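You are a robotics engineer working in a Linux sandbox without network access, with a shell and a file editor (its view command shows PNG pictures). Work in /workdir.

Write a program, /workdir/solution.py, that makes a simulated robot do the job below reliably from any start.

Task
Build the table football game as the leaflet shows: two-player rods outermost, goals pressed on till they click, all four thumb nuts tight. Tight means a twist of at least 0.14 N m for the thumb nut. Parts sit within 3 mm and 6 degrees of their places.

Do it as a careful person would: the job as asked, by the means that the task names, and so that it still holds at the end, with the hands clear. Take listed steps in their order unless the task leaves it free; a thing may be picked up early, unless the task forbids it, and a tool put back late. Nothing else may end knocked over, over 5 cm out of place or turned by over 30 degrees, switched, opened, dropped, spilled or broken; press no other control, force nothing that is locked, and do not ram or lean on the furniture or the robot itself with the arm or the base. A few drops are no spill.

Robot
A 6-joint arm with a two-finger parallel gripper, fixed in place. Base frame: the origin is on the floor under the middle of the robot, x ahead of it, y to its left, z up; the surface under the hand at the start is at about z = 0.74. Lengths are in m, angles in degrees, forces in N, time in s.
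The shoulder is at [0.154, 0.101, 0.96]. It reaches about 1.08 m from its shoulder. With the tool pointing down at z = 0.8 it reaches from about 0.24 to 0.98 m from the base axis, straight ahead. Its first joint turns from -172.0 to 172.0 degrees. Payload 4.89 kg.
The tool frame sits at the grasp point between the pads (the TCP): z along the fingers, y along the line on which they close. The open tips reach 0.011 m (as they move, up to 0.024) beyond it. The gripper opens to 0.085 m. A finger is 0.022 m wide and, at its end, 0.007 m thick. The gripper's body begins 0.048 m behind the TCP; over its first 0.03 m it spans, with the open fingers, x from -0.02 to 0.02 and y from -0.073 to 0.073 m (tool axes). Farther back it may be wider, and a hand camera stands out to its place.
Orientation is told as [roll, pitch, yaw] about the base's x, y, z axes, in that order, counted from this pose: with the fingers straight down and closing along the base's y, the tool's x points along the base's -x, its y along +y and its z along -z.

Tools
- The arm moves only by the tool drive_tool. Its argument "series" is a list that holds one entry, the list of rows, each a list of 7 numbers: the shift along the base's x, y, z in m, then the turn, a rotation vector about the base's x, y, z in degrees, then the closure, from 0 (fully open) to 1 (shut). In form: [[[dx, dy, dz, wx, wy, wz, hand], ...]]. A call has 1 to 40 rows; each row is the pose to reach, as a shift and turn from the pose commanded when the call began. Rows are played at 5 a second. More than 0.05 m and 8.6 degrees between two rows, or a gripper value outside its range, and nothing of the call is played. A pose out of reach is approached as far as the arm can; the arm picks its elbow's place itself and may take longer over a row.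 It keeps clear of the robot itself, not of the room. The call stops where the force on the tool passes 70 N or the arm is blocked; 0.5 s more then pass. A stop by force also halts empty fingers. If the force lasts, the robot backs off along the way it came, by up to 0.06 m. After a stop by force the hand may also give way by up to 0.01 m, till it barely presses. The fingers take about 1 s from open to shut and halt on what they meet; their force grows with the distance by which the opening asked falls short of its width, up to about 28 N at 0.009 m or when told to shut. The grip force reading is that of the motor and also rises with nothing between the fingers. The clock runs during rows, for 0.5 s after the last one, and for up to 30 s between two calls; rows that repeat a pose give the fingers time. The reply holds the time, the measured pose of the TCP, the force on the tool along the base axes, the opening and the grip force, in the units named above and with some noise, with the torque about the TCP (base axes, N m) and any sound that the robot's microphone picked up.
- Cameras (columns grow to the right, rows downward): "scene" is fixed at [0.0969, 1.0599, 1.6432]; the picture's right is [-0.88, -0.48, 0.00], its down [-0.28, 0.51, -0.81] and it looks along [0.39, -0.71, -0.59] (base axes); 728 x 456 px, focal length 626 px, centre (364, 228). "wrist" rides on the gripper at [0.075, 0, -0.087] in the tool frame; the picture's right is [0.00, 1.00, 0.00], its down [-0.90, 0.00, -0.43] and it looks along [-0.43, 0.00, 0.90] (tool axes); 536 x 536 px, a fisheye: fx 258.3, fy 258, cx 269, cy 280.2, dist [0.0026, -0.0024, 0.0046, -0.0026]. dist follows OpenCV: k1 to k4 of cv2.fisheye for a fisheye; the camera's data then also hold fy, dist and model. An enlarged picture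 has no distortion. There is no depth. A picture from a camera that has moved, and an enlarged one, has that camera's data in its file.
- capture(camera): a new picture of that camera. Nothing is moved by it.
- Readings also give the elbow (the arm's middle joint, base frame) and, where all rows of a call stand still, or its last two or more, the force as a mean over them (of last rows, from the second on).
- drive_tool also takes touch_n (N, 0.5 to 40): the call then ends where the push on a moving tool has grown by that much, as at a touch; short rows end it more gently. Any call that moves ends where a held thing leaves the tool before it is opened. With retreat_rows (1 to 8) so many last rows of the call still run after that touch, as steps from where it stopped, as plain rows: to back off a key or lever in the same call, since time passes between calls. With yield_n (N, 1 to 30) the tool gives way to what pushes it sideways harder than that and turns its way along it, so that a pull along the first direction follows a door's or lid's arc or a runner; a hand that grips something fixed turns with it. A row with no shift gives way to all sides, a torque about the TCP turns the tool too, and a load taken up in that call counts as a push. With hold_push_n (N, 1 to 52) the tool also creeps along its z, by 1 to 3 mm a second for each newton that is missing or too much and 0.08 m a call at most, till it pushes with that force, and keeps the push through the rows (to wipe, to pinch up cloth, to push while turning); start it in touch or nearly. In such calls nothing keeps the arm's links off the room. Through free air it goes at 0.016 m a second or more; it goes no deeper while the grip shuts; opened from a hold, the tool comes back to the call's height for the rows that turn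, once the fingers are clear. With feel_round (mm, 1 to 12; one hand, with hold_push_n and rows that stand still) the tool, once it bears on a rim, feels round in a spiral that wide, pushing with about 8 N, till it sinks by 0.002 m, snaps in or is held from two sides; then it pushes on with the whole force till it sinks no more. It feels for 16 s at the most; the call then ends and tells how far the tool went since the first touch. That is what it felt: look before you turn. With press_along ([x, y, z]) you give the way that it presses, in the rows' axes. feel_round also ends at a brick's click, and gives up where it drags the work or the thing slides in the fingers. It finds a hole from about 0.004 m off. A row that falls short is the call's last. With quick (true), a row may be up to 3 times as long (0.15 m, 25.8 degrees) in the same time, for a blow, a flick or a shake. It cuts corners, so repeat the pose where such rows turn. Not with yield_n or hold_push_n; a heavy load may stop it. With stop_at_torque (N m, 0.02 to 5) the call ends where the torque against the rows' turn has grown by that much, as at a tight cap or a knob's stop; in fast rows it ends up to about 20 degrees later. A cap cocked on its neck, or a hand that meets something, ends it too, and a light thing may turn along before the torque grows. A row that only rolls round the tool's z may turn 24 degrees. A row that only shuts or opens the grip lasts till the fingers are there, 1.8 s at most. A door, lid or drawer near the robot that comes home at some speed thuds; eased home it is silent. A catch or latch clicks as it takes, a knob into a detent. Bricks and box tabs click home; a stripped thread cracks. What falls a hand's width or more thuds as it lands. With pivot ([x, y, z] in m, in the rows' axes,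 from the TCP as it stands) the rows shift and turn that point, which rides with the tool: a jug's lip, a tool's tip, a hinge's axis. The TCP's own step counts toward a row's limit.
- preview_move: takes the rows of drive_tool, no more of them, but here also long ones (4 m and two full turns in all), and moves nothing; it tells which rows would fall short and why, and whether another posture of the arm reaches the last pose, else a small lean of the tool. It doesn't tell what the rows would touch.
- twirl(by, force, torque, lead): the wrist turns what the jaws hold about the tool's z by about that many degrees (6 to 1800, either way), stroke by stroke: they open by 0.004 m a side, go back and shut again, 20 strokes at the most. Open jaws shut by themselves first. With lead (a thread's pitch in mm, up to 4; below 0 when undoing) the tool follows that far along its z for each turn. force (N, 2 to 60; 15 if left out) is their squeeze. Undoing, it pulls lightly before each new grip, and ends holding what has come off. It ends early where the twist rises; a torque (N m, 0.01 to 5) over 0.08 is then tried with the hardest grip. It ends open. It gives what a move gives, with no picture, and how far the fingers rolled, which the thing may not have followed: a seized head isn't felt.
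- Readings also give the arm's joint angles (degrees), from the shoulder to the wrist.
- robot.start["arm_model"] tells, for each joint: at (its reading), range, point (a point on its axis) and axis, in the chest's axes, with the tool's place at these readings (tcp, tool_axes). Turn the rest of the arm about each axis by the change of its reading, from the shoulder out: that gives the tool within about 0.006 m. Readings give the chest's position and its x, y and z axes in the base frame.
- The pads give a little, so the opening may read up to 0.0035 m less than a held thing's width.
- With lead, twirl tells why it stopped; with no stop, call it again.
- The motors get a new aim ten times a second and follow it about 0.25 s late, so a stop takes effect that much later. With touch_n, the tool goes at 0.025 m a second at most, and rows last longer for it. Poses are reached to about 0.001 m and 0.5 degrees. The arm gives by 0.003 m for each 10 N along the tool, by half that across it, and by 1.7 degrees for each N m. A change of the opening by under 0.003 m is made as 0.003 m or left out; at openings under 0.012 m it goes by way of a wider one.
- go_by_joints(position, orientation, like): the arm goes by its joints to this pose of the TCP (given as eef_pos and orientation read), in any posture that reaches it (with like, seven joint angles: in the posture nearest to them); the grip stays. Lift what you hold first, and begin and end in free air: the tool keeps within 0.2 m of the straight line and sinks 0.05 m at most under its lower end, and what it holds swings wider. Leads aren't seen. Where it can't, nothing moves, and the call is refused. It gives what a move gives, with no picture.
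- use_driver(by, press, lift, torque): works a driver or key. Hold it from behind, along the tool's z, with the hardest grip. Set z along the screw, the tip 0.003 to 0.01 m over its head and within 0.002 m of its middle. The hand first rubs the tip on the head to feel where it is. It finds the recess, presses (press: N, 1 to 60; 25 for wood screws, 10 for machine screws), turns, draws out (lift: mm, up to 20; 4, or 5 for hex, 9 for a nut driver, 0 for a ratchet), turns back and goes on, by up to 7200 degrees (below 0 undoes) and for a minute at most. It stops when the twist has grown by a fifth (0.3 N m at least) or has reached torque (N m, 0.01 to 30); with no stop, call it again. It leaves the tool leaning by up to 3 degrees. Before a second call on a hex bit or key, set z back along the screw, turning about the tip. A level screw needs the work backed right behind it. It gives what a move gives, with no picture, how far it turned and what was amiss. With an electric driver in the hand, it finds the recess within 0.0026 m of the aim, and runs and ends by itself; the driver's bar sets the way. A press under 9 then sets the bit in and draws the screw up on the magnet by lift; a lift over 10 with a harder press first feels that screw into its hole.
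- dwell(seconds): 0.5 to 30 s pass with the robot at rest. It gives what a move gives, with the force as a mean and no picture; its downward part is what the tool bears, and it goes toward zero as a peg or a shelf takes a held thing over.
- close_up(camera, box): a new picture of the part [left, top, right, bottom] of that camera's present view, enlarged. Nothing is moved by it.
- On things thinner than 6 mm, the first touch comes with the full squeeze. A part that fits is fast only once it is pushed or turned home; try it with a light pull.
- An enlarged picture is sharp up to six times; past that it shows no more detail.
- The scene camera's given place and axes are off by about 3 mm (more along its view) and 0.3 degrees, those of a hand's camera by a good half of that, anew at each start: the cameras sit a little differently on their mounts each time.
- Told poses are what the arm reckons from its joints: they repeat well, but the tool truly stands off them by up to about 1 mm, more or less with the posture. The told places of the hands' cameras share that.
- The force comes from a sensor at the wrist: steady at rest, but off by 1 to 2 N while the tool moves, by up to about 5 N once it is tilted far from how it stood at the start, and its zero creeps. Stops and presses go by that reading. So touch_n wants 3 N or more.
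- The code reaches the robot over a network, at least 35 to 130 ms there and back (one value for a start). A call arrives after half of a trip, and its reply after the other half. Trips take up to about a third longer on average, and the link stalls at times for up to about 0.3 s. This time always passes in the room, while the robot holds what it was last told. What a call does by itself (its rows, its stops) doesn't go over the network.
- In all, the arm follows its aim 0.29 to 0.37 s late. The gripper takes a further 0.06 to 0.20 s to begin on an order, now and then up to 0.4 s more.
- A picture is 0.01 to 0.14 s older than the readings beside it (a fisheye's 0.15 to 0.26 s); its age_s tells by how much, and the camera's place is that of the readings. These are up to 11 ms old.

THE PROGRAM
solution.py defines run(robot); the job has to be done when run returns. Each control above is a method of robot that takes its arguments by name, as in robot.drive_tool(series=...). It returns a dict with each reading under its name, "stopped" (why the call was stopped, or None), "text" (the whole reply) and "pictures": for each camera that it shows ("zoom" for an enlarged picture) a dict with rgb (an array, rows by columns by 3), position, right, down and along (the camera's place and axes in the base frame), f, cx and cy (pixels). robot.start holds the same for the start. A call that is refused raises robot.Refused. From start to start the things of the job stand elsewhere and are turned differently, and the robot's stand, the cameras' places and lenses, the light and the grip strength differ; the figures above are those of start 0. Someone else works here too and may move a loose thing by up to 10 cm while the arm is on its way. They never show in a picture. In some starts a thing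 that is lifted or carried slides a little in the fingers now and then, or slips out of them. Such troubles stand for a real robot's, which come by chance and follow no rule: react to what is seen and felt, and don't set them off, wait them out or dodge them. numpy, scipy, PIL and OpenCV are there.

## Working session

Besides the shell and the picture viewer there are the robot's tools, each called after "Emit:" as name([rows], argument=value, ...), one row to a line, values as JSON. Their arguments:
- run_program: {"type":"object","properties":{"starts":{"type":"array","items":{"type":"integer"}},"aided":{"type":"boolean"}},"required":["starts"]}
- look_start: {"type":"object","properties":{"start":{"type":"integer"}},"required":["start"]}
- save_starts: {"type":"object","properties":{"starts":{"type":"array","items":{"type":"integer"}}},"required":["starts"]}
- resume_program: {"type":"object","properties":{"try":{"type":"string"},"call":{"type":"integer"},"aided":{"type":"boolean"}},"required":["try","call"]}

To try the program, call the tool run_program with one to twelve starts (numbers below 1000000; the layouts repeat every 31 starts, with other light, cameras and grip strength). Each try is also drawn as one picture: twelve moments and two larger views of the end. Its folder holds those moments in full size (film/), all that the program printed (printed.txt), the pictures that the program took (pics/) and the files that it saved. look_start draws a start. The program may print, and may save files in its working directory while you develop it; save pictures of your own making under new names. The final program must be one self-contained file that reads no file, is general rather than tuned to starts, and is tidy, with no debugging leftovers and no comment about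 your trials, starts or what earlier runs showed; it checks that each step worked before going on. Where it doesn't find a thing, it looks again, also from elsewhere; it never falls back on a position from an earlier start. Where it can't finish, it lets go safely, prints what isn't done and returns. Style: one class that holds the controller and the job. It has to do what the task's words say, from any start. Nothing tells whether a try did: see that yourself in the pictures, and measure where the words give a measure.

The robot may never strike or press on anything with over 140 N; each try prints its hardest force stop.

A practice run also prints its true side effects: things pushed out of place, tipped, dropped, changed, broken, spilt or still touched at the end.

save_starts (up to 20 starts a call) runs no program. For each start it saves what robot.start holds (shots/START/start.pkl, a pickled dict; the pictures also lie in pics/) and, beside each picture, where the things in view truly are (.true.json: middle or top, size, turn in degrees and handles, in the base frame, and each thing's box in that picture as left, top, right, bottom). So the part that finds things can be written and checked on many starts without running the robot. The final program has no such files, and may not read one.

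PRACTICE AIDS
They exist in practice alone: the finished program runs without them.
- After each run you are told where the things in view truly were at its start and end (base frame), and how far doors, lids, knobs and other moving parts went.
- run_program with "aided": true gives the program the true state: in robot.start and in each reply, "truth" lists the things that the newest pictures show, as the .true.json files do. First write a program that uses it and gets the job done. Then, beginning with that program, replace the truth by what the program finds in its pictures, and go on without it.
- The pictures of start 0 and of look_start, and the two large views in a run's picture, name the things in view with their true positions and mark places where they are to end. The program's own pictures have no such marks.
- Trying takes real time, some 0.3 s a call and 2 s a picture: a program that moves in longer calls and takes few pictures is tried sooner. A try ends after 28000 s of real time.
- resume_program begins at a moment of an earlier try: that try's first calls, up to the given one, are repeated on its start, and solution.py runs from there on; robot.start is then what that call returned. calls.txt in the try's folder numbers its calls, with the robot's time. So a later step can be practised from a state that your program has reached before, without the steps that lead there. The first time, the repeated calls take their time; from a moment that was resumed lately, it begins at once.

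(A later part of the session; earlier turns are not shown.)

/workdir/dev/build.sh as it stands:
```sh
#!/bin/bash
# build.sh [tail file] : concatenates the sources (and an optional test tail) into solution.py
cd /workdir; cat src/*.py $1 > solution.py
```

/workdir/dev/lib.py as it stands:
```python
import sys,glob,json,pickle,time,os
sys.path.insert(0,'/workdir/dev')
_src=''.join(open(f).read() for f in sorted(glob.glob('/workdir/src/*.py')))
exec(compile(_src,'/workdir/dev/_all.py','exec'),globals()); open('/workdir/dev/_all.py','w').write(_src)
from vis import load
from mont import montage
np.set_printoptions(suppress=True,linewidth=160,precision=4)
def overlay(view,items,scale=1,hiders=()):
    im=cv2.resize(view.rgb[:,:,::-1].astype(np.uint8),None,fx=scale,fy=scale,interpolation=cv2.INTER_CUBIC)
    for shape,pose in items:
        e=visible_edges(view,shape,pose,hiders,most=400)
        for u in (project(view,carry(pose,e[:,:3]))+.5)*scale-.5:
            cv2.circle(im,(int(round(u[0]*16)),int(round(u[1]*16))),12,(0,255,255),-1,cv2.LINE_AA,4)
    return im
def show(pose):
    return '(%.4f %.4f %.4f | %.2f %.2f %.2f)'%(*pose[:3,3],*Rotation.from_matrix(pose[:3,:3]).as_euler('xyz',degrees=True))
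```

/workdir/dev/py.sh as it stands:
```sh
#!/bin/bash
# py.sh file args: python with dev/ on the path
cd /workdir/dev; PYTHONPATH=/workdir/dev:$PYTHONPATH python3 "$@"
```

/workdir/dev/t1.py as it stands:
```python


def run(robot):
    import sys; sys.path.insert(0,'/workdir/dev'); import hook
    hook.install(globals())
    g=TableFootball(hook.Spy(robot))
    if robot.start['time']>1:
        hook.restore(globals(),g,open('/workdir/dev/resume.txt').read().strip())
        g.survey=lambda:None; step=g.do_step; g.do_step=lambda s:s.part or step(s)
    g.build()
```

```bash
cd /workdir && cat src/e_arm.py
```

```text
# -------------------------------------------------------------------- arm

DOWN = turn('y', 180)                   # the tool's axes at orientation [0, 0, 0]
FULL_OPENING = 0.085
FIRST_JOINT = np.array([0.06, 0.0, 0.96])
SIDE_OFFSET, WRIST_LINK, TOOL_LENGTH, ARM_LENGTH = 0.1336, 0.0997, 0.2423, 0.817
ROLL_LIMIT, EASY_STRETCH = 170, 0.985
GIVE = 0.3 * MM                         # how far the arm gives along the tool, for each newton


def wrist_of(place, pointing):
    """The frame from which the last joint counts, that of the fourth joint, and the arm's stretch (0 to 1)."""
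    wrist = place - TOOL_LENGTH * pointing - FIRST_JOINT
    first = np.arctan2(wrist[1], wrist[0]) - np.arcsin(min(1, SIDE_OFFSET / np.hypot(*wrist[:2])))
    ahead, side = np.array([[np.cos(first), np.sin(first), 0], [-np.sin(first), np.cos(first), 0]])
    back = unit(np.cross(side, pointing))
    joint = wrist + WRIST_LINK * back
    last, fourth = shift(*place), shift(*FIRST_JOINT + joint)
    last[:3, :3] = np.array([back, np.cross(pointing, back), pointing]).T
    stretch = np.hypot(joint @ ahead, joint[2]) / ARM_LENGTH
    slope = np.arctan2(joint[2], joint @ ahead) - np.arccos(min(stretch, 1))
    forearm = np.cos(slope) * ahead + np.sin(slope) * Z
    fourth[:3, :3] = np.array([forearm, side, np.cross(forearm, side)]).T
    return Record(last=last, fourth=fourth, stretch=stretch)


def wrist_at(pose):
    return wrist_of(pose[:3, 3], pose[:3, 2])


def roll_of(pose):
    return heading(pose[:3, 0] @ wrist_at(pose).last[:3, :3])


def reachable(pose):
    return pose[2, 2] < -0.5 and 0.27 < wrist_at(pose).stretch < 1 and abs(roll_of(pose)) < ROLL_LIMIT


def tool_pose(place, yaw=0.0, pitch=0.0):
    return shift(*place) @ turn('yz', pitch, yaw) @ DOWN


def path(start, end, stride, swing):
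    """Poses along the straight line, turning the way that the last joint allows."""
    rolls = roll_of(start), roll_of(end)
    count = max(1, int(np.linalg.norm(end[:3, 3] - start[:3, 3]) / stride + 0.999))
    while True:
        poses = [start]
        for share in np.linspace(0, 1, count + 1)[1:]:
            place, pointing = (start[:3, k] + share * (end[:3, k] - start[:3, k]) for k in (3, 2))
            roll = rolls[0] + share * (rolls[1] - rolls[0])
            poses.append(wrist_of(place, unit(pointing)).last @ turn('z', roll))
        widest = max(apart(*pair)[1] for pair in zip(poses, poses[1:]))
        if widest <= swing:
            return poses[1:]
        count = max(count + 1, int(count * min(widest / swing, 4)))


def route(corners, stride, swing):
    """The paths from each corner to the next."""
    return [pose for start, end in zip(corners, corners[1:]) if not np.allclose(start, end)
            for pose in path(start, end, stride, swing)]


def nearest_on(line, pose):
    """The pose on the way through the line's poses that is nearest to the given one."""
    way = [start @ small_motion(share * motion_of(inverse(start) @ end))
           for start, end in zip(line, line[1:]) for share in np.linspace(0, 1, 21)]
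    return min(way, key=lambda one: np.dot(apart(one, pose), (1, 0.5 * MM)))


def within_reach(pose):
    """The pose, drawn in toward the robot as far as is needed."""
    inward = shift(*unit((FIRST_JOINT - pose[:3, 3]) * [1, 1, 0]) * 0.01)
    while wrist_at(pose).stretch > EASY_STRETCH:
        pose = inward @ pose
    return pose


# ---------------------------------------------------------------- the kit

def grip(width, holds, depth, floor, turns=(0, 180), slants=(), sides=(), squares=0,
         stance=UPRIGHT, cost=0, fits=True):
    """The ways to hold a part across that width when it rests in the stance; lengths are given in mm.

    The fingers close on one of the holds, the best first, with their tips that deep beyond it
    but not under the floor. The turns are the directions in which they may close, 0 being along
    y. They may lean, slant and shift to the sides; up to a certain slant they square the part
    as they shut. A grasp has a cost, the tool's pose in the part's frame, the part's pose in
    the shut hand, and tells whether it is firm enough to fit the part with.
    """
    def lacking(tool):
        return max(0, floor * MM - carry(tool, tips)[:, 2].min())

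    def both_ways(values):
        return 0, *values, *(-value for value in values)

    width, depth, grasps = width * MM, depth * MM, []
    forward = shift(z=depth - tip_reach(width))
    tips = [(x, y, tip_reach(width)) for x in (-0.011, 0.011) for y in (-width / 2 - 0.007, width / 2 + 0.007)]
    for (rank, hold), yaw, lean, side, slant in itertools.product(
            enumerate(holds), turns, *map(both_ways, ((10, 20, 30, 40, 45, 50), sides, slants))):
        square = shift(*carry(stance, np.array(hold) * MM)) @ turn('yz', lean, yaw) @ DOWN
        square = square @ shift(x=side * MM + 0.7 * np.sign(lean) * lacking(square @ forward))
        tool, firm = square @ turn('x', slant) @ forward, abs(slant) <= squares
        raised = inverse(stance) @ shift(z=lacking(tool))
        awkward = (rank + 1) // 2 * 1.5 + abs(lean) / 10 + abs(side) / 3 + abs(slant) / 3 + 3 * (not firm)
        if lacking(tool) < 0.6 * depth + 3 * MM:
            grasps.append(Record(cost=cost + awkward, tool=raised @ tool, fits=fits and firm, width=width,
                                 widest=width + 3.3 * MM + 0.4 * MM * abs(slant),
                                 held=inverse(raised @ (square @ forward if firm else tool))))
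    return grasps


def grips_fallen(stances, *arguments, **options):
    """Grasps for a part that has fallen over; it is stood up, and taken anew, before it is fitted."""
    return [grasp for stance in stances for grasp in grip(*arguments, stance=stance, cost=5, fits=False, **options)]


def fingertip_presses():
    """Openings and poses of the tool that set a fingertip on a small top at the origin, the plainest first."""
    postures = sorted(itertools.product(range(-40, 41, 10), range(-5, 40, 5), (0, 4, 7)),
                      key=lambda posture: np.abs(posture) @ (1, 1, 2))
    for (lean, slant, inset), yaw, opening in itertools.product(postures, range(0, 360, 30), (0, FULL_OPENING)):
        across = -opening / 2 - 0.0035 if opening else 0.007 * np.sign(slant)
        tip = shift(-0.011 * np.sign(lean), across, tip_reach(opening))
        yield opening, tool_pose(0 * Z, yaw, lean) @ shift(y=inset * MM) @ turn('x', slant) @ inverse(tip)


def kind(shape, grasps, entry, bears=3, stand_off=0):
    """How a part is handled; lengths are given in mm.

    It comes down the stand-off behind its seat, meets its guides at the entry height over
    the seat, and is as far in as it goes by itself once it bears.
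    """
    return Record(shape=shape, grasps=sorted(grasps, key=lambda grasp: grasp.cost), entry=entry * MM,
                  bears=bears * MM, stand_off=stand_off * MM)


def kit():
    """The kinds of parts, in the order in which they are looked for."""
    kinds, across, any_way, slants = {}, (90, 270), range(0, 360, 15), (8, 16, 24, 32)
    for colour in ('red', 'blue'):
        shape = goal_model(colour)
        grasps = grip(66, [(0, 0, 23)], 11, 7, slants=(8, 16))
        grasps += grip(32, [(0, -20, 23), (0, 20, 23)], 11, 7, across, slants, cost=4, fits=False)
        grasps += grips_fallen(shape.fallen, 66, [(0, 0, 22)], 7, 2)
        grasps += grips_fallen(shape.fallen[2:], 66, [(-15, 0, 25), (15, 0, 25)], 2, 2)
        grasps += grips_fallen(shape.fallen[:2], 34, [(0, -25, 17), (0, 25, 17)], -2, 2, across, slants)
        kinds[f'{colour} goal'] = kind(shape, grasps, PIN_TOP, 3.2, stand_off=3)
        for name, players, holds in (('three', (-50, 0, 50), (-25, 25, -90)), ('two', (-38, 38), (-15, 0, 15, -90))):
            grasps = [grasp for roll in (8, 16, 24, 36, 48, 60, 75, 90, 0) for way in {roll, -roll}
                      for grasp in grip(6, [(0, y, 0) for y in holds], 9 if roll < 70 else 6, -20, across,
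                                        stance=turn('y', way), cost=roll / 4)]
            kinds[f'{colour} {name}-player rod'] = kind(rod_model(colour, players), grasps, NOTCH_DEPTH, 5)
        shape = score_bar_model(colour)
        grasps = grip(16, [(0, y, 5) for y in (0, -15, 15, -28, 28)], 4, 1, across, (8, 16))
        grasps += grips_fallen(shape.fallen, 25, [(0, y, 12.5) for y in (20, 10, 30)], 5, 1, across)
        grasps += [grasp for stance in shape.fallen
                   for grasp in grips_fallen([stance], 3.5, [(3.5 * stance[2, 0], -40.2, 22.5)], 1.5, 1.5)]
        kinds[f'{colour} score bar'] = kind(shape, grasps, 6, 2.5)
    shape = end_wall_model()
    grasps = grip(22, [(0, 0, 41), (0, -45, 38), (0, 45, 38)], 14, 15, across, (8, 24, 32), squares=8)
    grasps += [grasp for stance in shape.fallen for y in (-66, 66)
               for grasp in grips_fallen([stance], 72, [(8.5 * stance[2, 0], y, 11.5), (0, y, 14)], 3, 2)]
    grasps += grips_fallen(shape.fallen, 18, [(0, 0, 41)], 6, 2, across)
    kinds['end wall'] = kind(shape, grasps, STUD_TOP)
    shape = side_wall_model()
    grasps = grip(8, [(x, 0, 36) for x in (0, -30, 30)], 14, 18, slants=(8, 16, 24), squares=24)
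    grasps += grip(8, [(x, 0, 43) for x in (0, -60, 60, -120, 120)], 7, 18, slants=(35, 42), squares=42, cost=3)
    grasps += grips_fallen(shape.fallen[1:], 50, [(x, 0, 25) for x in (0, -64, 64)], 3, 1)
    kinds['side wall'] = kind(shape, grasps, WALL)
    grasps = grip(22, [(x, 0, 5) for x in (0, -30, 30, -60, 60)], 5, 0.5, slants=(8, 16))
    kinds['top rail'] = kind(rail_model(), grasps, STUD_TOP - WALL)
    shape = nut_model()
    grasps = grip(20, [(0, 0, 7)], 4, 2.5, any_way, sides=[4])
    grasps += grips_fallen(shape.fallen, 20, [(0, 0, 6)], 5, 2, across, [12], sides=(4, 7))
    grasps += grips_fallen(shape.fallen, 12, [(0, 0, 6)], 5, 2, slants=[12], sides=(4, 7))
    kinds['thumb nut'] = kind(shape, grasps, STUD_TOP - WALL - RAIL, 7.2)
    cramped = dict(slants=[12], sides=[7], cost=2, fits=False)
    grasps = grip(20, [(0, 0, 10)], 6, 3, any_way, sides=[4]) + grip(20, [(0, 0, 10)], 6, 3, any_way[::2], **cramped)
    kinds['ball'] = kind(ball_model(), grasps, 2, 3.5)
    return kinds


def leaflet_steps():
    """Each part's seat on the board, in the leaflet's order."""
    steps = [('end wall', -STUD_X, 0, 0, 0), ('end wall', STUD_X, 0, 0, 180),
             ('side wall', 0, STUD_Y, 0, 0), ('side wall', 0, -STUD_Y, 0, 0),
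             ('red goal', -PIN_X, 0, 0, 0), ('blue goal', PIN_X, 0, 0, 180),
             ('red three-player rod', NOTCHES[2], 0, ROD_HEIGHT, 0),
             ('red two-player rod', NOTCHES[0], 0, ROD_HEIGHT, 0),
             ('blue three-player rod', NOTCHES[1], 0, ROD_HEIGHT, 180),
             ('blue two-player rod', NOTCHES[3], 0, ROD_HEIGHT, 180),
             *[('top rail', 0, STUD_Y * s, WALL, 0) for s in (1, -1)],
             *[('thumb nut', STUD_X * s, STUD_Y * t, WALL + RAIL, 0)
               for s, t in ((1, 1), (-1, -1), (-1, 1), (1, -1))],
             ('red score bar', -STUD_X, 0, WALL, 180), ('blue score bar', STUD_X, 0, WALL, 180),
             *[('ball', 0, STUD_Y * s, WALL + RAIL - 2, 0) for s in (1, -1)]]
    return [Record(name=name, seat=shift(x * MM, y * MM, z * MM) @ turn('z', yaw), part=None, tries=0)
            for name, x, y, z, yaw in steps]
```

```bash
cd /workdir && cat dev/nutmap.py; cat dev/sm.sh; cat dev/hook.py; cat dev/mock.py
```

```text
"""Where in and round the finished game can a fallen small part be got: . plan, d drag, # neither."""
from rv import *
import multiprocessing as mp
name,si,fall=sys.argv[1],int(sys.argv[2]),int(sys.argv[3]); ST=sys.argv[4]; STEP=float(sys.argv[5]) if len(sys.argv)>5 else 0.02
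def row(Y):
    g=game(ST); rng=np.random.default_rng(int(abs(Y)*1e4))
    for s in g.steps[:si]:
        p=g.loose(s.name)[0]; p.seat=s.seat; p.pose=g.pitch.pose@s.seat; s.part=p
    part=g.loose(name)[0]; g.things=[t for t in g.things if t is part or t.seat is not None or t.name in('board','leaflet','rod rack','wall rack')]
    sh=part.shape; out=''
    for X_ in np.arange(-0.26,0.261,STEP):
        st=sh.rests[0] if fall<0 else sh.fallen[fall]
        base=g.pitch.pose@shift(X_,Y)@turn('z',rng.uniform(0,360))@shift(*-carry(st,sh.middle)[:2])
        pose=next((p for z in (-0.02,0) if all(gap(sh,shift(z=0.0005)@(p:=base@shift(z=z)@st),*o,0.001)>=0 for o in g.known(part))),None)
        if pose is None: out+=' '; continue
        g.place(part,pose); c=g.plan(part,g.pitch.pose@g.steps[si].seat).cost
        out+='.' if c<np.inf else 'd' if next(g.drags(part),None) else '#'
    return '%4.0f '%(Y*1000)+out
if __name__=='__main__':
    with mp.Pool(2) as P:
        for r in P.imap(row,np.arange(0.19,-0.191,-STEP)): print(r,flush=True)
#!/bin/bash
# sm.sh run : one line per event of note
for r in "$@"; do echo "== $r: $(grep -c SAVED runs/$r/log.txt) saved"; awk '/^> do_step/{s=$3" "$4" "$5} /^#[0-9]/{n=$1} /FORCED|NOTHING|TROUBLE|SEARCHED|NOTFOUND|REFUSED|tight False|^> set_aside/{print NR, n, s":", $0}' runs/$r/log.txt | sed 's/  */ /g' | cut -c1-150; done
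"""Development logging: wraps the robot and the fit."""
import time,re,pickle,sys,numpy as np,cv2
from scipy.spatial.transform import Rotation
LOG=None; N=[0]; T=[0.0]
def log(*a):
    global LOG
    if LOG is None: LOG=open('log.txt','w')
    print(*a,file=LOG,flush=True)
def show(p): return '(%.1f %.1f %.1f | %.2f %.2f %.2f)'%(*p[:3,3]*1000,*Rotation.from_matrix(p[:3,:3]).as_euler('xyz',degrees=True))
class Spy:
    def __init__(s,r): s.r=r; s.start=r.start; s.Refused=r.Refused; s.n=0
    def __getattr__(s,k):
        f=getattr(s.r,k)
        def g(**a):
            s.n+=1
            try: x=f(**a)
            except Exception as e: log('#%d'%s.n,k,'REFUSED',e); raise
            o={q:v for q,v in a.items() if q!='series'}
            if k in('capture','close_up'): log('#%d'%s.n,k,o); return x
            t=x['text']; extra=[l for l in t.split('\n') if not re.match(r'(mean force|joints allow|stopped in|time|eef_pos|orientation|force|ft_torque|width|finger_force|joint angles|elbow|chest)',l) and l.strip()]
            log('#%d t%.1f'%(s.n,x['time']),k[:5],len(a['series'][0]) if 'series' in a else '',o or '',[round(v*1000,1) for v in x['eef_pos']],x['orientation'],'F',x.get('mean force',x['force']),'T',x['ft_torque'],'w%.1f'%(x['width']*1000),'g%.0f'%x['finger_force'],'STOP '+x['stopped'][:70] if x['stopped'] else '',' '.join(extra)[:400])
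            return x
        return g
def install(G):
    C=G['TableFootball']
    def wrap(name,after=None):
        f=getattr(C,name,None)
        if f is None: return
        def g(self,*a,**k):
            log('>',name,*[getattr(x,'name','') for x in a])
            r=f(self,*a,**k)
            if after: after(self,a,r)
            return r
        setattr(C,name,g)
    last={}
    look=C.look
    def mylook(self,*a,**k):
        v=look(self,*a,**k); N[0]+=1; last['g']=self; last['v']=v; last['n']=N[0]; log('  view',N[0]); return v
    C.look=mylook
    def draw(self,items,v=None):
        v=v or last['v']; s=1.6
        im=cv2.resize(v.rgb[:,:,::-1].astype(np.uint8),None,fx=s,fy=s,interpolation=cv2.INTER_CUBIC)
        for t in items:
            e=G['visible_edges'](v,t.shape,t.pose,self.known(t),most=300)
            for u in (G['project'](v,G['carry'](t.pose,e[:,:3]))+.5)*s-.5:
                cv2.circle(im,(int(round(u[0]*16)),int(round(u[1]*16))),12,(0,255,255),-1,cv2.LINE_AA,4)
        cv2.imwrite('v%03d.jpg'%last['n'],im)
    fit=G['fit']; fits=[]
    def myfit(*a,**k):
        r=fit(*a,**k); fits.append(r); del fits[:-40]; return r
    G['fit']=myfit
    def sh(pose=None):
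        r=fits[-1] if pose is None else min(fits,key=lambda r:np.abs(r[0][:3,3]-pose[:3,3]).sum())
        return 'share %.2f n %d'%r[1:]
    def a_survey(s,a,r):
        log('  correction',show(s.correction),'back',s.back)
        for t in s.things: log('  ',t.name,show(t.pose))
        save(s)
    wrap('survey',a_survey)
    wrap('locate',lambda s,a,r:(log('   found' if r else '   NOTFOUND',show(a[0].pose),sh(a[0].pose)),draw(s,[a[0]])))
    ml=C.measure_load
    def myml(s,view):
        before=s.held; pickle.dump({'name':s.load.name,'held':before,'tool':s.tool(),'width':s.reading['width'],'view':{k:(v.astype(np.uint8) if k=='rgb' else v) for k,v in vars(view).items() if k not in('hiders','maps')}},open('load%03d.pkl'%N[0],'wb'))
        try: ml(s,view)
        finally:
            d=s.held[:3,3]-before[:3,3]; r=np.degrees(G['motion_of'](s.held@G['inverse'](before))[3:])
            log('   held',show(s.held),sh(s.load.pose),'slid %.1f %.1f %.1f | %.1f %.1f %.1f'%(*d*1000,*r)); draw(s,[s.load])
    C.measure_load=myml
    fr=G['fit_resting']
    def myfr(view,shape,pose,known,reach=0.005):
        r=fr(view,shape,pose,known,reach)
        if sys._getframe(1).f_code.co_name=='pick': log('   preclose',show(r[0]),'share %.2f n %d'%r[1:])
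        return r
    G['fit_resting']=myfr
    wrap('measure_board',lambda s,a,r:(log('   board',show(s.pitch.pose),sh()),draw(s,[s.pitch]+([s.load] if s.load else []))))
    wrap('sits',lambda s,a,r:(log('   off',show(G['inverse'](s.pitch.pose@a[1])@fits[-1][0]),sh(),r),draw(s,[s.pitch,a[0]])))
    ff=G['find_fallen']
    def myff(views,shape,known,near,allowed):
        t0=time.process_time(); merit,r=ff(views,shape,known,near,allowed); s=last['g']
        name=next((k for k,v in s.kinds.items() if v.shape is shape),'board')
        log('   SEARCHED' if r is not None else '   NOTHING',show(r) if r is not None else near.round(3),sh(r) if r is not None else '','merit %.2f %s v%d cpu %.0f'%(merit,name,N[0],time.process_time()-t0))
        pickle.dump({'name':name,'near':near,'result':r,'things':[(t.name,t.pose) for t in s.things],'views':[{k:(v.astype(np.uint8) if k=='rgb' else v) for k,v in vars(view).items() if k not in('hiders','maps')}|{'tool':view.hiders[0][1]} for view in views]},open('fall%03d.pkl'%N[0],'wb'))
        ims=[]
        for v in views:
            im=v.rgb[:,:,::-1].astype(np.uint8).copy(); c=G['project'](v,near[None])[0]; h=int(60+shape.radius*700); k=440/(2*h)
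            im=cv2.warpAffine(im,np.float32([[k,0,k*(h-c[0])],[0,k,k*(h-c[1])]]),(440,440),flags=cv2.INTER_CUBIC)
            if r is not None:
                e=G['visible_edges'](v,shape,r,known,most=200)
                for u in (G['project'](v,G['carry'](r,e[:,:3]))-c+h)*k: cv2.circle(im,(int(round(u[0]*16)),int(round(u[1]*16))),12,(0,255,255),-1,cv2.LINE_AA,4)
            ims.append(im)
        cv2.imwrite('f%03d.jpg'%N[0],np.hstack(ims))
        return merit,r
    G['find_fallen']=myff
    pl=C.approach
    def myap(s,part,goal):
        r=pl(s,part,goal); p=r[1]
        log('   plan cost %.1f width %.1f fits %d tilt %.0f'%(p.cost,p.grasp.width*1000,p.grasp.fits,np.degrees(np.arccos(min(1,-p.tool[2,2])))),show(r[0].pose)); return r
    C.approach=myap
    wrap('lower',lambda s,a,r:log('   bears at %.1f'%(1000*s.height_over(a[0]))))
    wrap('is_tight',lambda s,a,r:log('   tight',r))
    for n in ('search_for','is_fast','start_thread','pick','do_step','fit_in','let_go','tighten','press_home','set_aside','recover','calibrate','wiggle','drag_clear'): wrap(n)
    init=G['Trouble'].__init__
    G['Trouble'].__init__=lambda s,*a:(init(s,*a),log('TROUBLE',*a))[0]
    done=C.do_step
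    def mystep(self,step):
        r=done(self,step); r and save(self); return r
    C.do_step=mystep
def save(g):
    n=g.robot.n
    st={'aim':g.aim,'opening':g.opening,'correction':g.correction,'table':g.table,'things':[{k:v for k,v in vars(t).items() if k!='shape'} for t in g.things],'bare':g.bare,'back':g.back,'steps':[next((i for i,t in enumerate(g.things) if t is s.part),None) for s in g.steps]}
    pickle.dump(st,open('state%d.pkl'%n,'wb')); log('SAVED',n,'cpu %.0f'%time.process_time())
def restore(G,g,f):
    st=pickle.load(open(f,'rb'))
    for k in ('aim','opening','correction','table','bare','back'): setattr(g,k,st[k])
    if g.table.ndim==3: g.table=np.percentile(g.table.reshape(-1,2),(0,100),axis=0)
    P={'board':'pitch_model','leaflet':'leaflet_model','rod rack':'rod_rack_model','wall rack':'wall_rack_model','tray':'tray_model','peg board':'peg_board_model'}
    g.things=[G['Record'](**t,shape=G[P[t['name']]]() if t['name'] in P else g.kinds[t['name']].shape) for t in st['things']]
    g.pitch=g.things[0]
    for s,i in zip(g.steps,st['steps']): s.part=None if i is None else g.things[i]
    g.robot.n=int(re.findall(r'\d+',f)[-1])
"""Control flow and planning against a kinematic stand-in, from a saved survey."""
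from lib import *
import hook
class Mock:
    class Refused(Exception): pass
    def __init__(s,aim):
        s.pose=aim; s.w=0.085; s.n=0; s.g=None; s.F=0; s.start=s.rep(); s.seat=None; s.rows=0; s.tw=0
    def rep(s,**k):
        o=Rotation.from_matrix((s.pose@inverse(DOWN))[:3,:3]).as_euler('xyz',degrees=True)
        return dict({'eef_pos':list(s.pose[:3,3]),'orientation':list(o),'force':[0,0,s.F],'ft_torque':[0,0,0],'width':s.w,'stopped':None,'text':'heard: snap','time':0},**k)
    def drive_tool(s,series,quick=False,**k):
        rows=np.array(series[0]); assert 1<=len(rows)<=40; s.rows+=len(rows); s.n+=1
        prev=s.pose; base=s.pose
        for r in rows:
            p=small_motion(np.r_[0,0,0,np.radians(r[3:6])])@base; p[:3,3]=base[:3,3]+r[:3]
            d,a=apart(prev,p); assert d<=0.05*(3 if quick else 1) and a<=8.6*(3 if quick else 1),(d,a); prev=p
            if wrist_at(p).stretch>1.0 or abs(roll_of(p))>175: print('   unreachable row',show(p),roll_of(p))
            if quick and not s.g.has_room(p,max(s.w,0.085*(1-r[6])),s.g.known(s.g.load),-0.003,s.g.load): print('   collides',show(p))
        s.pose=p; w=0.085*(1-rows[-1,6])
        s.w=s.g.grasp.width if w==0 else w
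        s.F=5 if s.seat is not None and s.g.load and (inverse(s.g.pitch.pose)@s.pose@s.g.held)[2,3]<s.seat[2,3]+0.0005 else 0
        if k.get('touch_n')==4: s.pose=shift(z=0.02)@p; return s.rep(stopped='touch')
        return s.rep()
    def twirl(s,by,**k): s.w=0.03; return s.rep(**{'fingers rolled':by,'stopped':'twist' if by>200 else None})
def go(f,verbose=False):
    st=pickle.load(open(f,'rb')); m=Mock(st['aim']); g=TableFootball(m); m.g=g
    hook.restore(globals(),g,f); g.survey=lambda:None
    g.look=lambda:None; g.measure_load=lambda v:None; g.measure_board=lambda v:None
    def loc(p,v): return True
    g.locate=loc; g.start_thread=lambda:None; g.is_tight=lambda:True; g.is_fast=lambda:True
    globals()['fit_resting']=None
    import lib; lib.fit_resting=lambda v,s,p,*a:(p,1,0); lib.right_way_round=lambda v,s,p,*a:p
    def sits(p,seat,v): p.pose=g.pitch.pose@seat; return True
    g.sits=sits
    low=g.lower
    def lower(seat,*a): m.seat=seat; low(seat,*a); m.seat=None
    g.lower=lower
    notes=[]
    pick=g.pick
    def mypick(part,goal):
        pick(part,goal); t=np.degrees(np.arccos(-g.aim[2,2])); c=np.linalg.norm(carry(g.held,part.shape.heart)[:2])
        if t>3: notes.append('%s lean %.0f'%(part.name,t))
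    g.pick=mypick
    sa=g.set_aside
    def mysa(*a): p=g.load; sa(*a); notes.append('aside %.2f,%.2f'%tuple(p.pose[:2,3]))
    g.set_aside=mysa
    step=g.do_step; g.do_step=lambda s:s.part or step(s)
    t0=time.time(); g.build(); print(f,'%.0fs'%(time.time()-t0),m.n,'calls',*notes,sep=' | ')
if __name__=='__main__':
    for f in sys.argv[1:]: go(f)
```

```bash
cd /workdir && cat src/a_geometry.py src/b_models.py
```

```text
"""Builds the table football game of the leaflet.

Every part is known by a small solid model. The hand's camera finds a part by
its colour and outline and then fits the model's edges to the picture. A held
part and its seat are measured in the same way before they are put together.
Poses are 4 x 4 matrices; the models are written in mm, all else is in m.
"""
import functools
import itertools
import re
from types import SimpleNamespace as Record

import cv2
import numpy as np
from scipy.optimize import least_squares
from scipy.spatial import ConvexHull
from scipy.spatial.transform import Rotation

MM = 0.001
X, Y, Z = np.eye(3)


# ------------------------------------------------------------------ poses

def shift(x=0.0, y=0.0, z=0.0):
    pose = np.eye(4)
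    pose[:3, 3] = x, y, z
    return pose


def turn(axes, *degrees):
    pose = np.eye(4)
    pose[:3, :3] = Rotation.from_euler(axes, np.squeeze(degrees), degrees=True).as_matrix()
    return pose


def small_motion(step):
    """The pose given by a shift and a rotation vector (radians)."""
    pose = shift(*step[:3])
    pose[:3, :3] = Rotation.from_rotvec(step[3:]).as_matrix()
    return pose


def motion_of(pose):
    return np.r_[pose[:3, 3], Rotation.from_matrix(pose[:3, :3]).as_rotvec()]


def inverse(pose):
    result = np.eye(4)
    result[:3, :3] = pose[:3, :3].T
    result[:3, 3] = -pose[:3, :3].T @ pose[:3, 3]
    return result


def carry(pose, points):
    return np.asarray(points) @ pose[:3, :3].T + pose[:3, 3]


def unit(vectors):
    return vectors / np.maximum(np.linalg.norm(vectors, axis=-1, keepdims=True), 1e-12)


def heading(vector):
    return np.degrees(np.arctan2(vector[1], vector[0]))


def levelled(pose, height):
    return shift(*pose[:2, 3], height) @ turn('z', heading(pose[:, 0]))


def about(place, degrees):
    """A turn about the upright through the place."""
    return shift(*place) @ turn('z', degrees) @ shift(*-place)


def apart(first, second):
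    """Distance and angle (degrees) between two poses."""
    step = motion_of(inverse(first) @ second)
    return np.linalg.norm(step[:3]), np.degrees(np.linalg.norm(step[3:]))


# ----------------------------------------------------------------- models

def model(colour=None, period=360):
    """An empty model: convex solids, fixed edges and the outlines of round bodies.

    It looks the same when turned by the period (degrees) about its z; a twin looks
    nearly the same after half a turn, and one that repeats does so after a shift along
    its x. The slack is given if it can rest at any tilt. A shaded one stands out more by
    its hue than by its brightness.
    """
    return Record(colour=colour, period=period, twin=period == 360, repeats=False, slack=None, shaded=False,
                  yaws=range(0, max(period, 1), 10), solids=[], edges=[], rounds=[])


def add_solid(shape, corners, colour=None):
    corners = np.array(corners, float) * MM
    hull = ConvexHull(corners)
    skin = [np.linspace(start, end, int(np.linalg.norm(end - start) / (4 * MM)) + 2)
            for face in corners[hull.simplices] for start, end in itertools.combinations(face, 2)]
    shape.solids.append(Record(corners=corners, planes=np.unique(hull.equations.round(7), axis=0),
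                               skin=np.vstack(skin), colour=colour or shape.colour))


def add_edge(shape, start, end, line=False, seam=False):
    start, end = np.array(start, float), np.array(end, float)
    length = np.linalg.norm(end - start)
    for share in np.linspace(0, 1, max(1, int(length / 1.5)) + 2)[1:-1]:
        point = start + share * (end - start)
        shape.edges.append([*point * MM, *(end - start) / length, line, seam])


def add_circle(shape, middle, radius, axis=Z, line=False):
    first, second = np.roll(axis, 1), np.roll(axis, 2)
    for angle in np.linspace(0, 2 * np.pi, max(16, int(4 * radius)), endpoint=False):
        point = middle + radius * (np.cos(angle) * first + np.sin(angle) * second)
        along = np.cos(angle) * second - np.sin(angle) * first
        shape.edges.append([*point * MM, *along, line, False])


def add_box(shape, xs, ys, zs, colour=None, edges=True):
    corners = np.array(list(itertools.product(xs, ys, zs)), float)
    add_solid(shape, corners, colour)
    for start, end in itertools.combinations(corners, 2):
        if edges and np.count_nonzero(start != end) == 1:
            add_edge(shape, start, end, seam=True)


def add_round(shape, origin, axis, profile, colour=None, rims=(), outline=True):
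    """A convex body of revolution; the profile lists (place along the axis, radius)."""
    angles = np.linspace(0, 2 * np.pi, 12, endpoint=False)
    ring = np.outer(np.cos(angles), np.roll(axis, 1)) + np.outer(np.sin(angles), np.roll(axis, 2))
    add_solid(shape, np.vstack([origin + at * axis + r * ring for at, r in profile]), colour)
    for (at0, r0), (at1, r1) in zip(profile, profile[1:]) if outline else ():
        for share in np.linspace(0, 1, max(1, int(abs(at1 - at0) / 1.5)) + 2)[1:-1]:
            middle = origin + (at0 + share * (at1 - at0)) * axis
            shape.rounds.append([*middle * MM, *axis, (r0 + share * (r1 - r0)) * MM,
                                 (r1 - r0) / (at1 - at0)])
    for index in rims:
        add_circle(shape, origin + profile[index][0] * axis, profile[index][1], axis)


def depth_in(shape, points):
    """How deep the points lie in the model; outside, minus their rough distance to it."""
    heights = points @ shape.planes[..., :3].reshape(-1, 3).T + shape.planes[..., 3].ravel()
    return -heights.reshape(len(points), *shape.planes.shape[:2]).max(2).min(1)


def middle_of(thing):
    return carry(thing.pose, thing.shape.middle)


def gap(first, first_pose, second, second_pose, enough):
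    """The room between two models, if it is less than enough; below 0 where they overlap."""
    between = carry(first_pose, first.middle) - carry(second_pose, second.middle)
    if np.linalg.norm(between) > first.radius + second.radius + enough:
        return enough
    relative = inverse(first_pose) @ second_pose
    for shape, points in ((first, carry(relative, second.skin)), (second, carry(inverse(relative), first.skin))):
        points = points[((points > shape.low - enough) & (points < shape.high + enough)).all(1)]
        if len(points):
            enough = min(enough, -depth_in(shape, points).max())
    return enough


def finish(shape, rests=(), fallen=(), racked=None):
    """Packs the model into arrays and drops the seams between boxes that adjoin.

    The rests tell how it stands on the table and the fallen ones how it lies there;
    racked is its height in its rack.
    """
    most = max(len(solid.planes) for solid in shape.solids)
    shape.planes = np.array([np.resize(solid.planes, (most, 4)) for solid in shape.solids])
    shape.corners = np.vstack([solid.corners for solid in shape.solids])
    shape.low, shape.high = shape.corners.min(0), shape.corners.max(0)
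    shape.middle = (shape.low + shape.high) / 2
    coloured = np.vstack([solid.corners for solid in shape.solids if solid.colour == shape.colour])
    shape.heart = (coloured.min(0) + coloured.max(0)) / 2
    shape.radius = np.linalg.norm(shape.corners - shape.middle, axis=1).max()
    edges = np.array(shape.edges, float).reshape(-1, 8)
    first, second = np.roll(edges[:, 3:6], 1, 1), np.roll(edges[:, 3:6], 2, 1)
    filled = sum(depth_in(shape, edges[:, :3] + 0.2 * MM * (a * first + b * second)) > 0
                 for a in (-1, 1) for b in (-1, 1)) if len(edges) else np.zeros(0)
    shape.edges = edges[(edges[:, 7] == 0) | (filled % 2 == 1), :7]
    skin = np.vstack([solid.skin for solid in shape.solids])
    shape.skin = np.vstack([skin[np.unique(skin // (4 * MM), axis=0, return_index=True)[1]], shape.corners])
    shape.rounds = np.array(shape.rounds, float).reshape(-1, 8)
    shape.rests, shape.fallen = ([shift(z=-carry(rest, shape.corners)[:, 2].min()) @ rest for rest in group]
                                 for group in (rests, fallen))
    shape.stances = shape.rests + shape.fallen
    shape.rests += [shift(z=racked * MM)] if racked else []
    return shape


UPRIGHT = np.eye(4)
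BOARD, WALL, RAIL = 20, 50, 10                  # heights
STUD_X, STUD_Y, STUD_TOP = 145, 88, 68
PIN_X, PIN_Y, PIN_TOP = 173.6, 41, 6.4
NOTCHES, NOTCH_DEPTH = (-96, -32, 32, 96), 10
ROD_HEIGHT = WALL - NOTCH_DEPTH + 3


def pitch_model():
    """The board: x runs from the red end to the blue one, z = 0 is its top."""
    shape = model('green')
    add_box(shape, (-156, 156), (-102, 102), (-BOARD, 0), edges=False)
    add_circle(shape, -0.15 * Y, 23.4, line=True)
    lines = [((0, -78), (0, 78)), ((-129, 78.4), (129, 78.4)), ((-129, -78.7), (129, -78.7))]
    for s, colour in ((-1, 'red'), (1, 'blue')):
        add_box(shape, (156 * s, 195 * s), (-102, 102), (-BOARD, 0), colour, edges=False)
        add_box(shape, (99 * s, 129 * s), (-41, 41), (-1, 0), colour, edges=False)
        add_box(shape, (-195, 195), (101 * s, 102 * s), (-BOARD, 0), 'other', edges=False)
        add_box(shape, (194 * s, 195 * s), (-102, 102), (-BOARD, 0), 'other', edges=False)
        add_edge(shape, (156 * s, -102, 0), (156 * s, 102, 0))
        add_edge(shape, (195 * s, -102, 0), (195 * s, 102, 0))
        add_edge(shape, (-195, 102 * s, 0), (195, 102 * s, 0))
        lines += [((129.6 * s, -78), (129.6 * s, 78)), ((98.9 * s, -41), (98.9 * s, 41)),
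                  ((100 * s, 41.35), (128 * s, 41.35)), ((100 * s, -41.65), (128 * s, -41.65))]
        for t in (-1, 1):
            add_round(shape, np.array([STUD_X * s, STUD_Y * t, 0]), Z, [(0, 3), (STUD_TOP, 3)],
                      colour='other', outline=False)
    for start, end in lines:
        add_edge(shape, (*start, 0), (*end, 0), line=True)
    return finish(shape, [UPRIGHT])


def end_wall_model():
    """Along y, standing on z = 0; the grooves for the side walls face +x."""
    shape = model('black')
    add_box(shape, (-11, 11), (-30, 30), (32, WALL))
    for s in (-1, 1):
        add_box(shape, (-11, 11), (30 * s, 83.45 * s), (0, WALL))
        add_box(shape, (-11, 6), (83.45 * s, 92.55 * s), (0, WALL))
        add_box(shape, (-11, 11), (92.55 * s, 101.9 * s), (0, WALL))
        add_round(shape, 22 * s * Y, Z, [(WALL, 3), (WALL + 6, 3)], colour='other', rims=[1])
        for z in (0, WALL):
            add_circle(shape, np.array([0, STUD_Y * s, z]), 3.8)
    return finish(shape, [UPRIGHT], [turn('y', 90), turn('y', -90)])


def side_wall_model():
    """Along x, standing on z = 0."""
    shape = model('white', 180)
    shape.repeats = True
    end, floor = 138.5, WALL - NOTCH_DEPTH
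    cuts = [-end] + [notch + s * 3.7 for notch in NOTCHES for s in (-1, 1)] + [end]
    add_box(shape, (-end, end), (-4, 4), (0, floor), edges=False)
    outline = [(end - 3, 0), (3 - end, 0), (-end, 3)]
    for left, right in zip(cuts[::2], cuts[1::2]):
        add_box(shape, (left, right), (-4, 4), (floor - 1, WALL), edges=False)
        outline += ([(left, WALL)] if left == -end else
                    [(left, floor), (left, WALL - 2), (left + 2, WALL)])
        outline += ([(right, WALL), (right, 3)] if right == end else
                    [(right - 2, WALL), (right, WALL - 2), (right, floor)])
    for (x0, z0), (x1, z1) in zip(outline, outline[1:] + outline[:1]):
        add_edge(shape, (x0, -4, z0), (x0, 4, z0))
        for y in (-4, 4):
            add_edge(shape, (x0, y, z0), (x1, y, z1))
    return finish(shape, [], [UPRIGHT, turn('x', 90)], racked=8)


def rail_model():
    """Along x, lying on z = 0."""
    shape = model('brown', 180)
    shape.repeats = True
    add_box(shape, (-156, 156), (-11, 11), (0, RAIL))
    for z in (0, RAIL):
        for x, radius in ((-STUD_X, 3.8), (0, 6), (STUD_X, 3.8)):
            add_circle(shape, np.array([x, 0, z]), radius)
    return finish(shape, [], [UPRIGHT, turn('x', 90)], racked=24)


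def goal_model(colour):
    """Along y, standing on z = 0; its mouth faces +x."""
    shape = model(colour)
    add_box(shape, (-16, 16), (-30, 30), (31, 34))
    add_box(shape, (-16, -13), (-30, 30), (0, 31))
    for s in (-1, 1):
        add_box(shape, (-16, 16), (30 * s, 33 * s), (0, 34))
        add_box(shape, (-8, 8), (33 * s, 49 * s), (0, 4))
        for z in (0, 4):
            add_circle(shape, np.array([0, PIN_Y * s, z]), 2.85)
    return finish(shape, [UPRIGHT], [turn('y', 90), turn('y', -90), turn('y', 180)])


def score_bar_model(colour):
    """Along y, standing on z = 0; the beads are at +y."""
    shape = model(colour)
    add_box(shape, (-8, 8), (-42, 42), (0, 9))
    for s in (-1, 1):
        add_box(shape, (-5, 5), (38.5 * s, 42 * s), (9, 26))
        for z in (0, 9):
            add_circle(shape, np.array([0, 22 * s, z]), 3.55)
    add_round(shape, 20 * Z, Y, [(-38.5, 1.2), (2, 1.2)], colour='other')
    for k in range(5):
        add_round(shape, 20 * Z + (5.4 + 7.35 * k) * Y, Y, [(-3.3, 3.5), (-1.6, 5), (1.6, 5), (3.3, 3.5)])
    return finish(shape, [UPRIGHT], [turn('y', 90), turn('y', -90)])


def rod_model(colour, players):
    """Along y, its handle at -y; the origin is on the axis, amid the players."""
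    shape = model(colour)
    shape.slack, shape.twin = (5, 5, 5, 5, 10, 5), False
    origin = np.zeros(3)
    add_round(shape, origin, Y, [(-114, 3), (120, 3)], colour='other', rims=[1])
    add_round(shape, origin, Y, [(-168, 8.1), (-165, 8.5), (-146, 8.7), (-121, 7.2)], rims=[0])
    add_round(shape, origin, Y, [(-121, 7.2), (-114, 8.8)], rims=[1])
    for s in (-1, 1):
        add_round(shape, 63 * s * Y, Y, [(-3, 5.25), (3, 5.25)], colour='other', rims=[0, 1])
    for y in players:
        add_box(shape, (-3, 3), (y - 5.6, y + 5.6), (-36, -27))
        add_round(shape, y * Y, Z, [(-27, 3.1), (-4, 5.4), (5, 6.3), (9, 2.5)])
        add_round(shape, y * Y, Z, [(9, 2.5), (12, 4.35), (15.5, 4.35), (19.4, 1.5)])
    standing = turn('x', 12.8) if len(players) == 2 else UPRIGHT
    return finish(shape, [standing], [turn('y', 90), turn('y', -90)], racked=50)


def nut_model():
    shape = model('brass', 0)
    add_round(shape, np.zeros(3), Z, [(0, 10.05), (12, 10.05)], rims=[0, 1])
    add_round(shape, np.zeros(3), Z, [(1, 8), (11, 8)], colour='other', outline=False)
    for z in (0, 12):
        add_circle(shape, z * Z, 4.25)
    return finish(shape, [UPRIGHT], [turn('x', 90)])


def ball_model():
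    shape = model('white', 0)
    shape.shaded = True
    angles = np.radians(np.arange(-75, 76, 15))
    for axis in (X, Y):
        add_round(shape, 10 * Z, axis, list(zip(10.05 * np.sin(angles), 10.05 * np.cos(angles))))
    return finish(shape, [UPRIGHT])


def rod_rack_model():
    shape = model('wood', 180)
    add_box(shape, (-100, 100), (-84, 84), (0, 8))
    for s in (-1, 1):
        add_box(shape, (-100, 100), (84 * s, 92 * s), (0, 52))
    return finish(shape, [UPRIGHT])


def wall_rack_model():
    shape = model('wood', 180)
    add_box(shape, (-62, 62), (-104, 104), (0, 8))
    for s in (-1, 1):
        add_box(shape, (62 * s, 78 * s), (-104, 104), (0, 24))
    return finish(shape, [UPRIGHT])


def tray_model():
    shape = model('wood', 180)
    add_box(shape, (-18, 18), (-50, 50), (0, 12))
    return finish(shape, [UPRIGHT])


def peg_board_model():
    """A game that stands nearby, with room for its tall pegs on either half."""
    shape = model('wood', 180)
    add_box(shape, (-30, 30), (-113, 113), (0, 20))
    add_box(shape, (-29, 29), (-112, 112), (1, 19), 'other', edges=False)
    add_box(shape, (-14, 14), (-100, 100), (20, 175), 'other', edges=False)
    return finish(shape, [UPRIGHT])


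def leaflet_model():
    """It faces the robot and leans back toward +x, over its flat foot."""
    shape = model('paper')
    shape.twin, shape.yaws = False, range(-20, 21, 5)
    slope = np.array([0.5, 0, 0.866])
    add_solid(shape, [at * slope + (x, y, 0) for at in (0, 70) for x in (0, 4) for y in (-208, 208)])
    add_solid(shape, [(x, y, z) for x, _, z in (0 * X, 302 * slope, 151 * X) for y in (-208, 208)], 'other')
    add_box(shape, (0, 196), (-208, 208), (0, 1), 'other', edges=False)
    add_edge(shape, -208 * Y, 208 * Y)
    for y in (-208, 208):
        add_edge(shape, y * Y, y * Y + 302 * slope)
    return finish(shape, [UPRIGHT])


def tip_reach(opening):
    """How far the fingertips reach beyond the TCP (m)."""
    return np.sqrt(0.05715 ** 2 - (opening / 2 - 0.0054) ** 2) - 0.0329


@functools.cache
def wrist_model():
    """The fourth joint's housings, along y, and the forearm's end, along x."""
    shape = model()
    add_round(shape, np.zeros(3), Y, [(-180, 50), (50, 50)], outline=False)
    add_round(shape, -127 * Y, X, [(-250, 62), (10, 62), (35, 52), (60, 20)], outline=False)
    return finish(shape)


@functools.cache
def hand_model(opening, whole=True):
    """The gripper in the tool's frame; if whole, with its camera and the wrist."""
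    shape = model()
    gap, tip = opening / MM / 2, tip_reach(opening) / MM
    for s in (-1, 1):
        add_box(shape, (-11, 11), (gap * s, (gap + 7.5) * s), (tip - 38, tip), edges=False)
        add_box(shape, (-8, 8), ((gap + 7) * s, (gap + 14) * s), (tip - 45, tip - 6), edges=False)
        links = [(13.5, gap + 1, tip - 42), (13.5, gap + 13, tip - 39), (13.5, gap + 30, tip - 45),
                 (18, 5, -80), (18, gap * 0.8 + 3, tip - 58), (10, 62 + gap / 4, -66), (10, 68, -95)]
        add_solid(shape, [(x * t, y * s, z) for x, y, z in links for t in (-1, 1)])
    add_solid(shape, [(x * t, y * s, z) for x, y, z in ((18, 22, -50), (18, 43, -80), (18, 43, -105))
                      for s in (-1, 1) for t in (-1, 1)])
    if whole:
        add_round(shape, np.zeros(3), Z, [(-290, 44), (-180, 44), (-102, 39)], outline=False)
        add_box(shape, (-58, -30), (-18, 18), (-126, -86), edges=False)
        add_box(shape, (30, 99), (-18, 18), (-130, -84), edges=False)
    return finish(shape)
```

```bash
cd /workdir && cat > dev/nutmap2.py <<'EOF'
from nutmap import *
if __name__=='__main__':
    with mp.Pool(2) as P:
        for r in P.imap(row,[0.13,0.115,-0.115,-0.13]): print(r,flush=True)
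EOF
ST=$(head -1 /tmp/first.txt); echo $ST
time OMP_NUM_THREADS=1 dev/py.sh dev/nutmap2.py "thumb nut" 12 -1 $ST 0.02
sed -i 's/itertools.product(range(-40, 41, 10), range(-5, 40, 5), (0, 4, 7))/itertools.product(range(-50, 51, 10), range(-5, 45, 5), (0, 4, 7))/' src/e_arm.py
time OMP_NUM_THREADS=1 dev/py.sh dev/nutmap2.py "thumb nut" 12 -1 $ST 0.02
```

```text
../runs/017_start11/state18.pkl
python3.13: can't open file '/workdir/dev/dev/nutmap2.py': [Errno 2] No such file or directory
real	0m0.025s
user	0m0.010s
sys	0m0.013s
python3.13: can't open file '/workdir/dev/dev/nutmap2.py': [Errno 2] No such file or directory

real	0m0.021s
user	0m0.008s
sys	0m0.012s
```

```bash
cd /workdir && ST=../runs/017_start11/state18.pkl
time OMP_NUM_THREADS=1 dev/py.sh nutmap2.py "thumb nut" 12 -1 $ST 0.02; grep -n "postures = " src/e_arm.py
```

```text
 130   ........ddddd.dd#dd......
 115  .....dd.#d#####dd###......
-115 ......dddddddddddd.........
-130 ........d.d..ddd...........
124:    postures = sorted(itertools.product(range(-50, 51, 10), range(-5, 45, 5), (0, 4, 7)),
real	2m25.492s
user	4m33.942s
sys	0m0.205s
```

```bash
cd /workdir && awk 'length>118 {print FILENAME": "FNR}' src/*.py; cat /tmp/first2.txt | tr ' ' '\n' | head -3; time OMP_NUM_THREADS=1 dev/py.sh mock.py $(cat /tmp/first2.txt | tr ' ' '\n' | tail -3) 2>&1 | grep -v collides | cut -c1-260; dev/build.sh dev/t1.py; cp -r src dev/src_030
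```

```text
/workdir/runs/025_start45/state18.pkl
/workdir/runs/025_start48/state18.pkl
/workdir/runs/025_start49/state18.pkl
/workdir/dev/mock.py:41: RuntimeWarning: invalid value encountered in arccos
  pick(part,goal); t=np.degrees(np.arccos(-g.aim[2,2])); c=np.linalg.norm(carry(g.held,part.shape.heart)[:2])
Not done: []
/workdir/runs/026_start77/state18.pkl | 29s | 352 | calls | thumb nut lean 20 | aside 0.54,-0.45 | thumb nut lean 20 | aside 0.48,-0.45 | thumb nut lean 20 | aside 0.42,-0.54
Not done: []
/workdir/runs/026_start78/state18.pkl | 20s | 332 | calls
Not done: []
/workdir/runs/026_start80/state18.pkl | 22s | 346 | calls | end wall lean 45 | aside 0.54,-0.27 | thumb nut lean 10 | aside 0.75,-0.36 | ball lean 10
real	1m18.354s
user	1m17.640s
sys	0m0.209s
```

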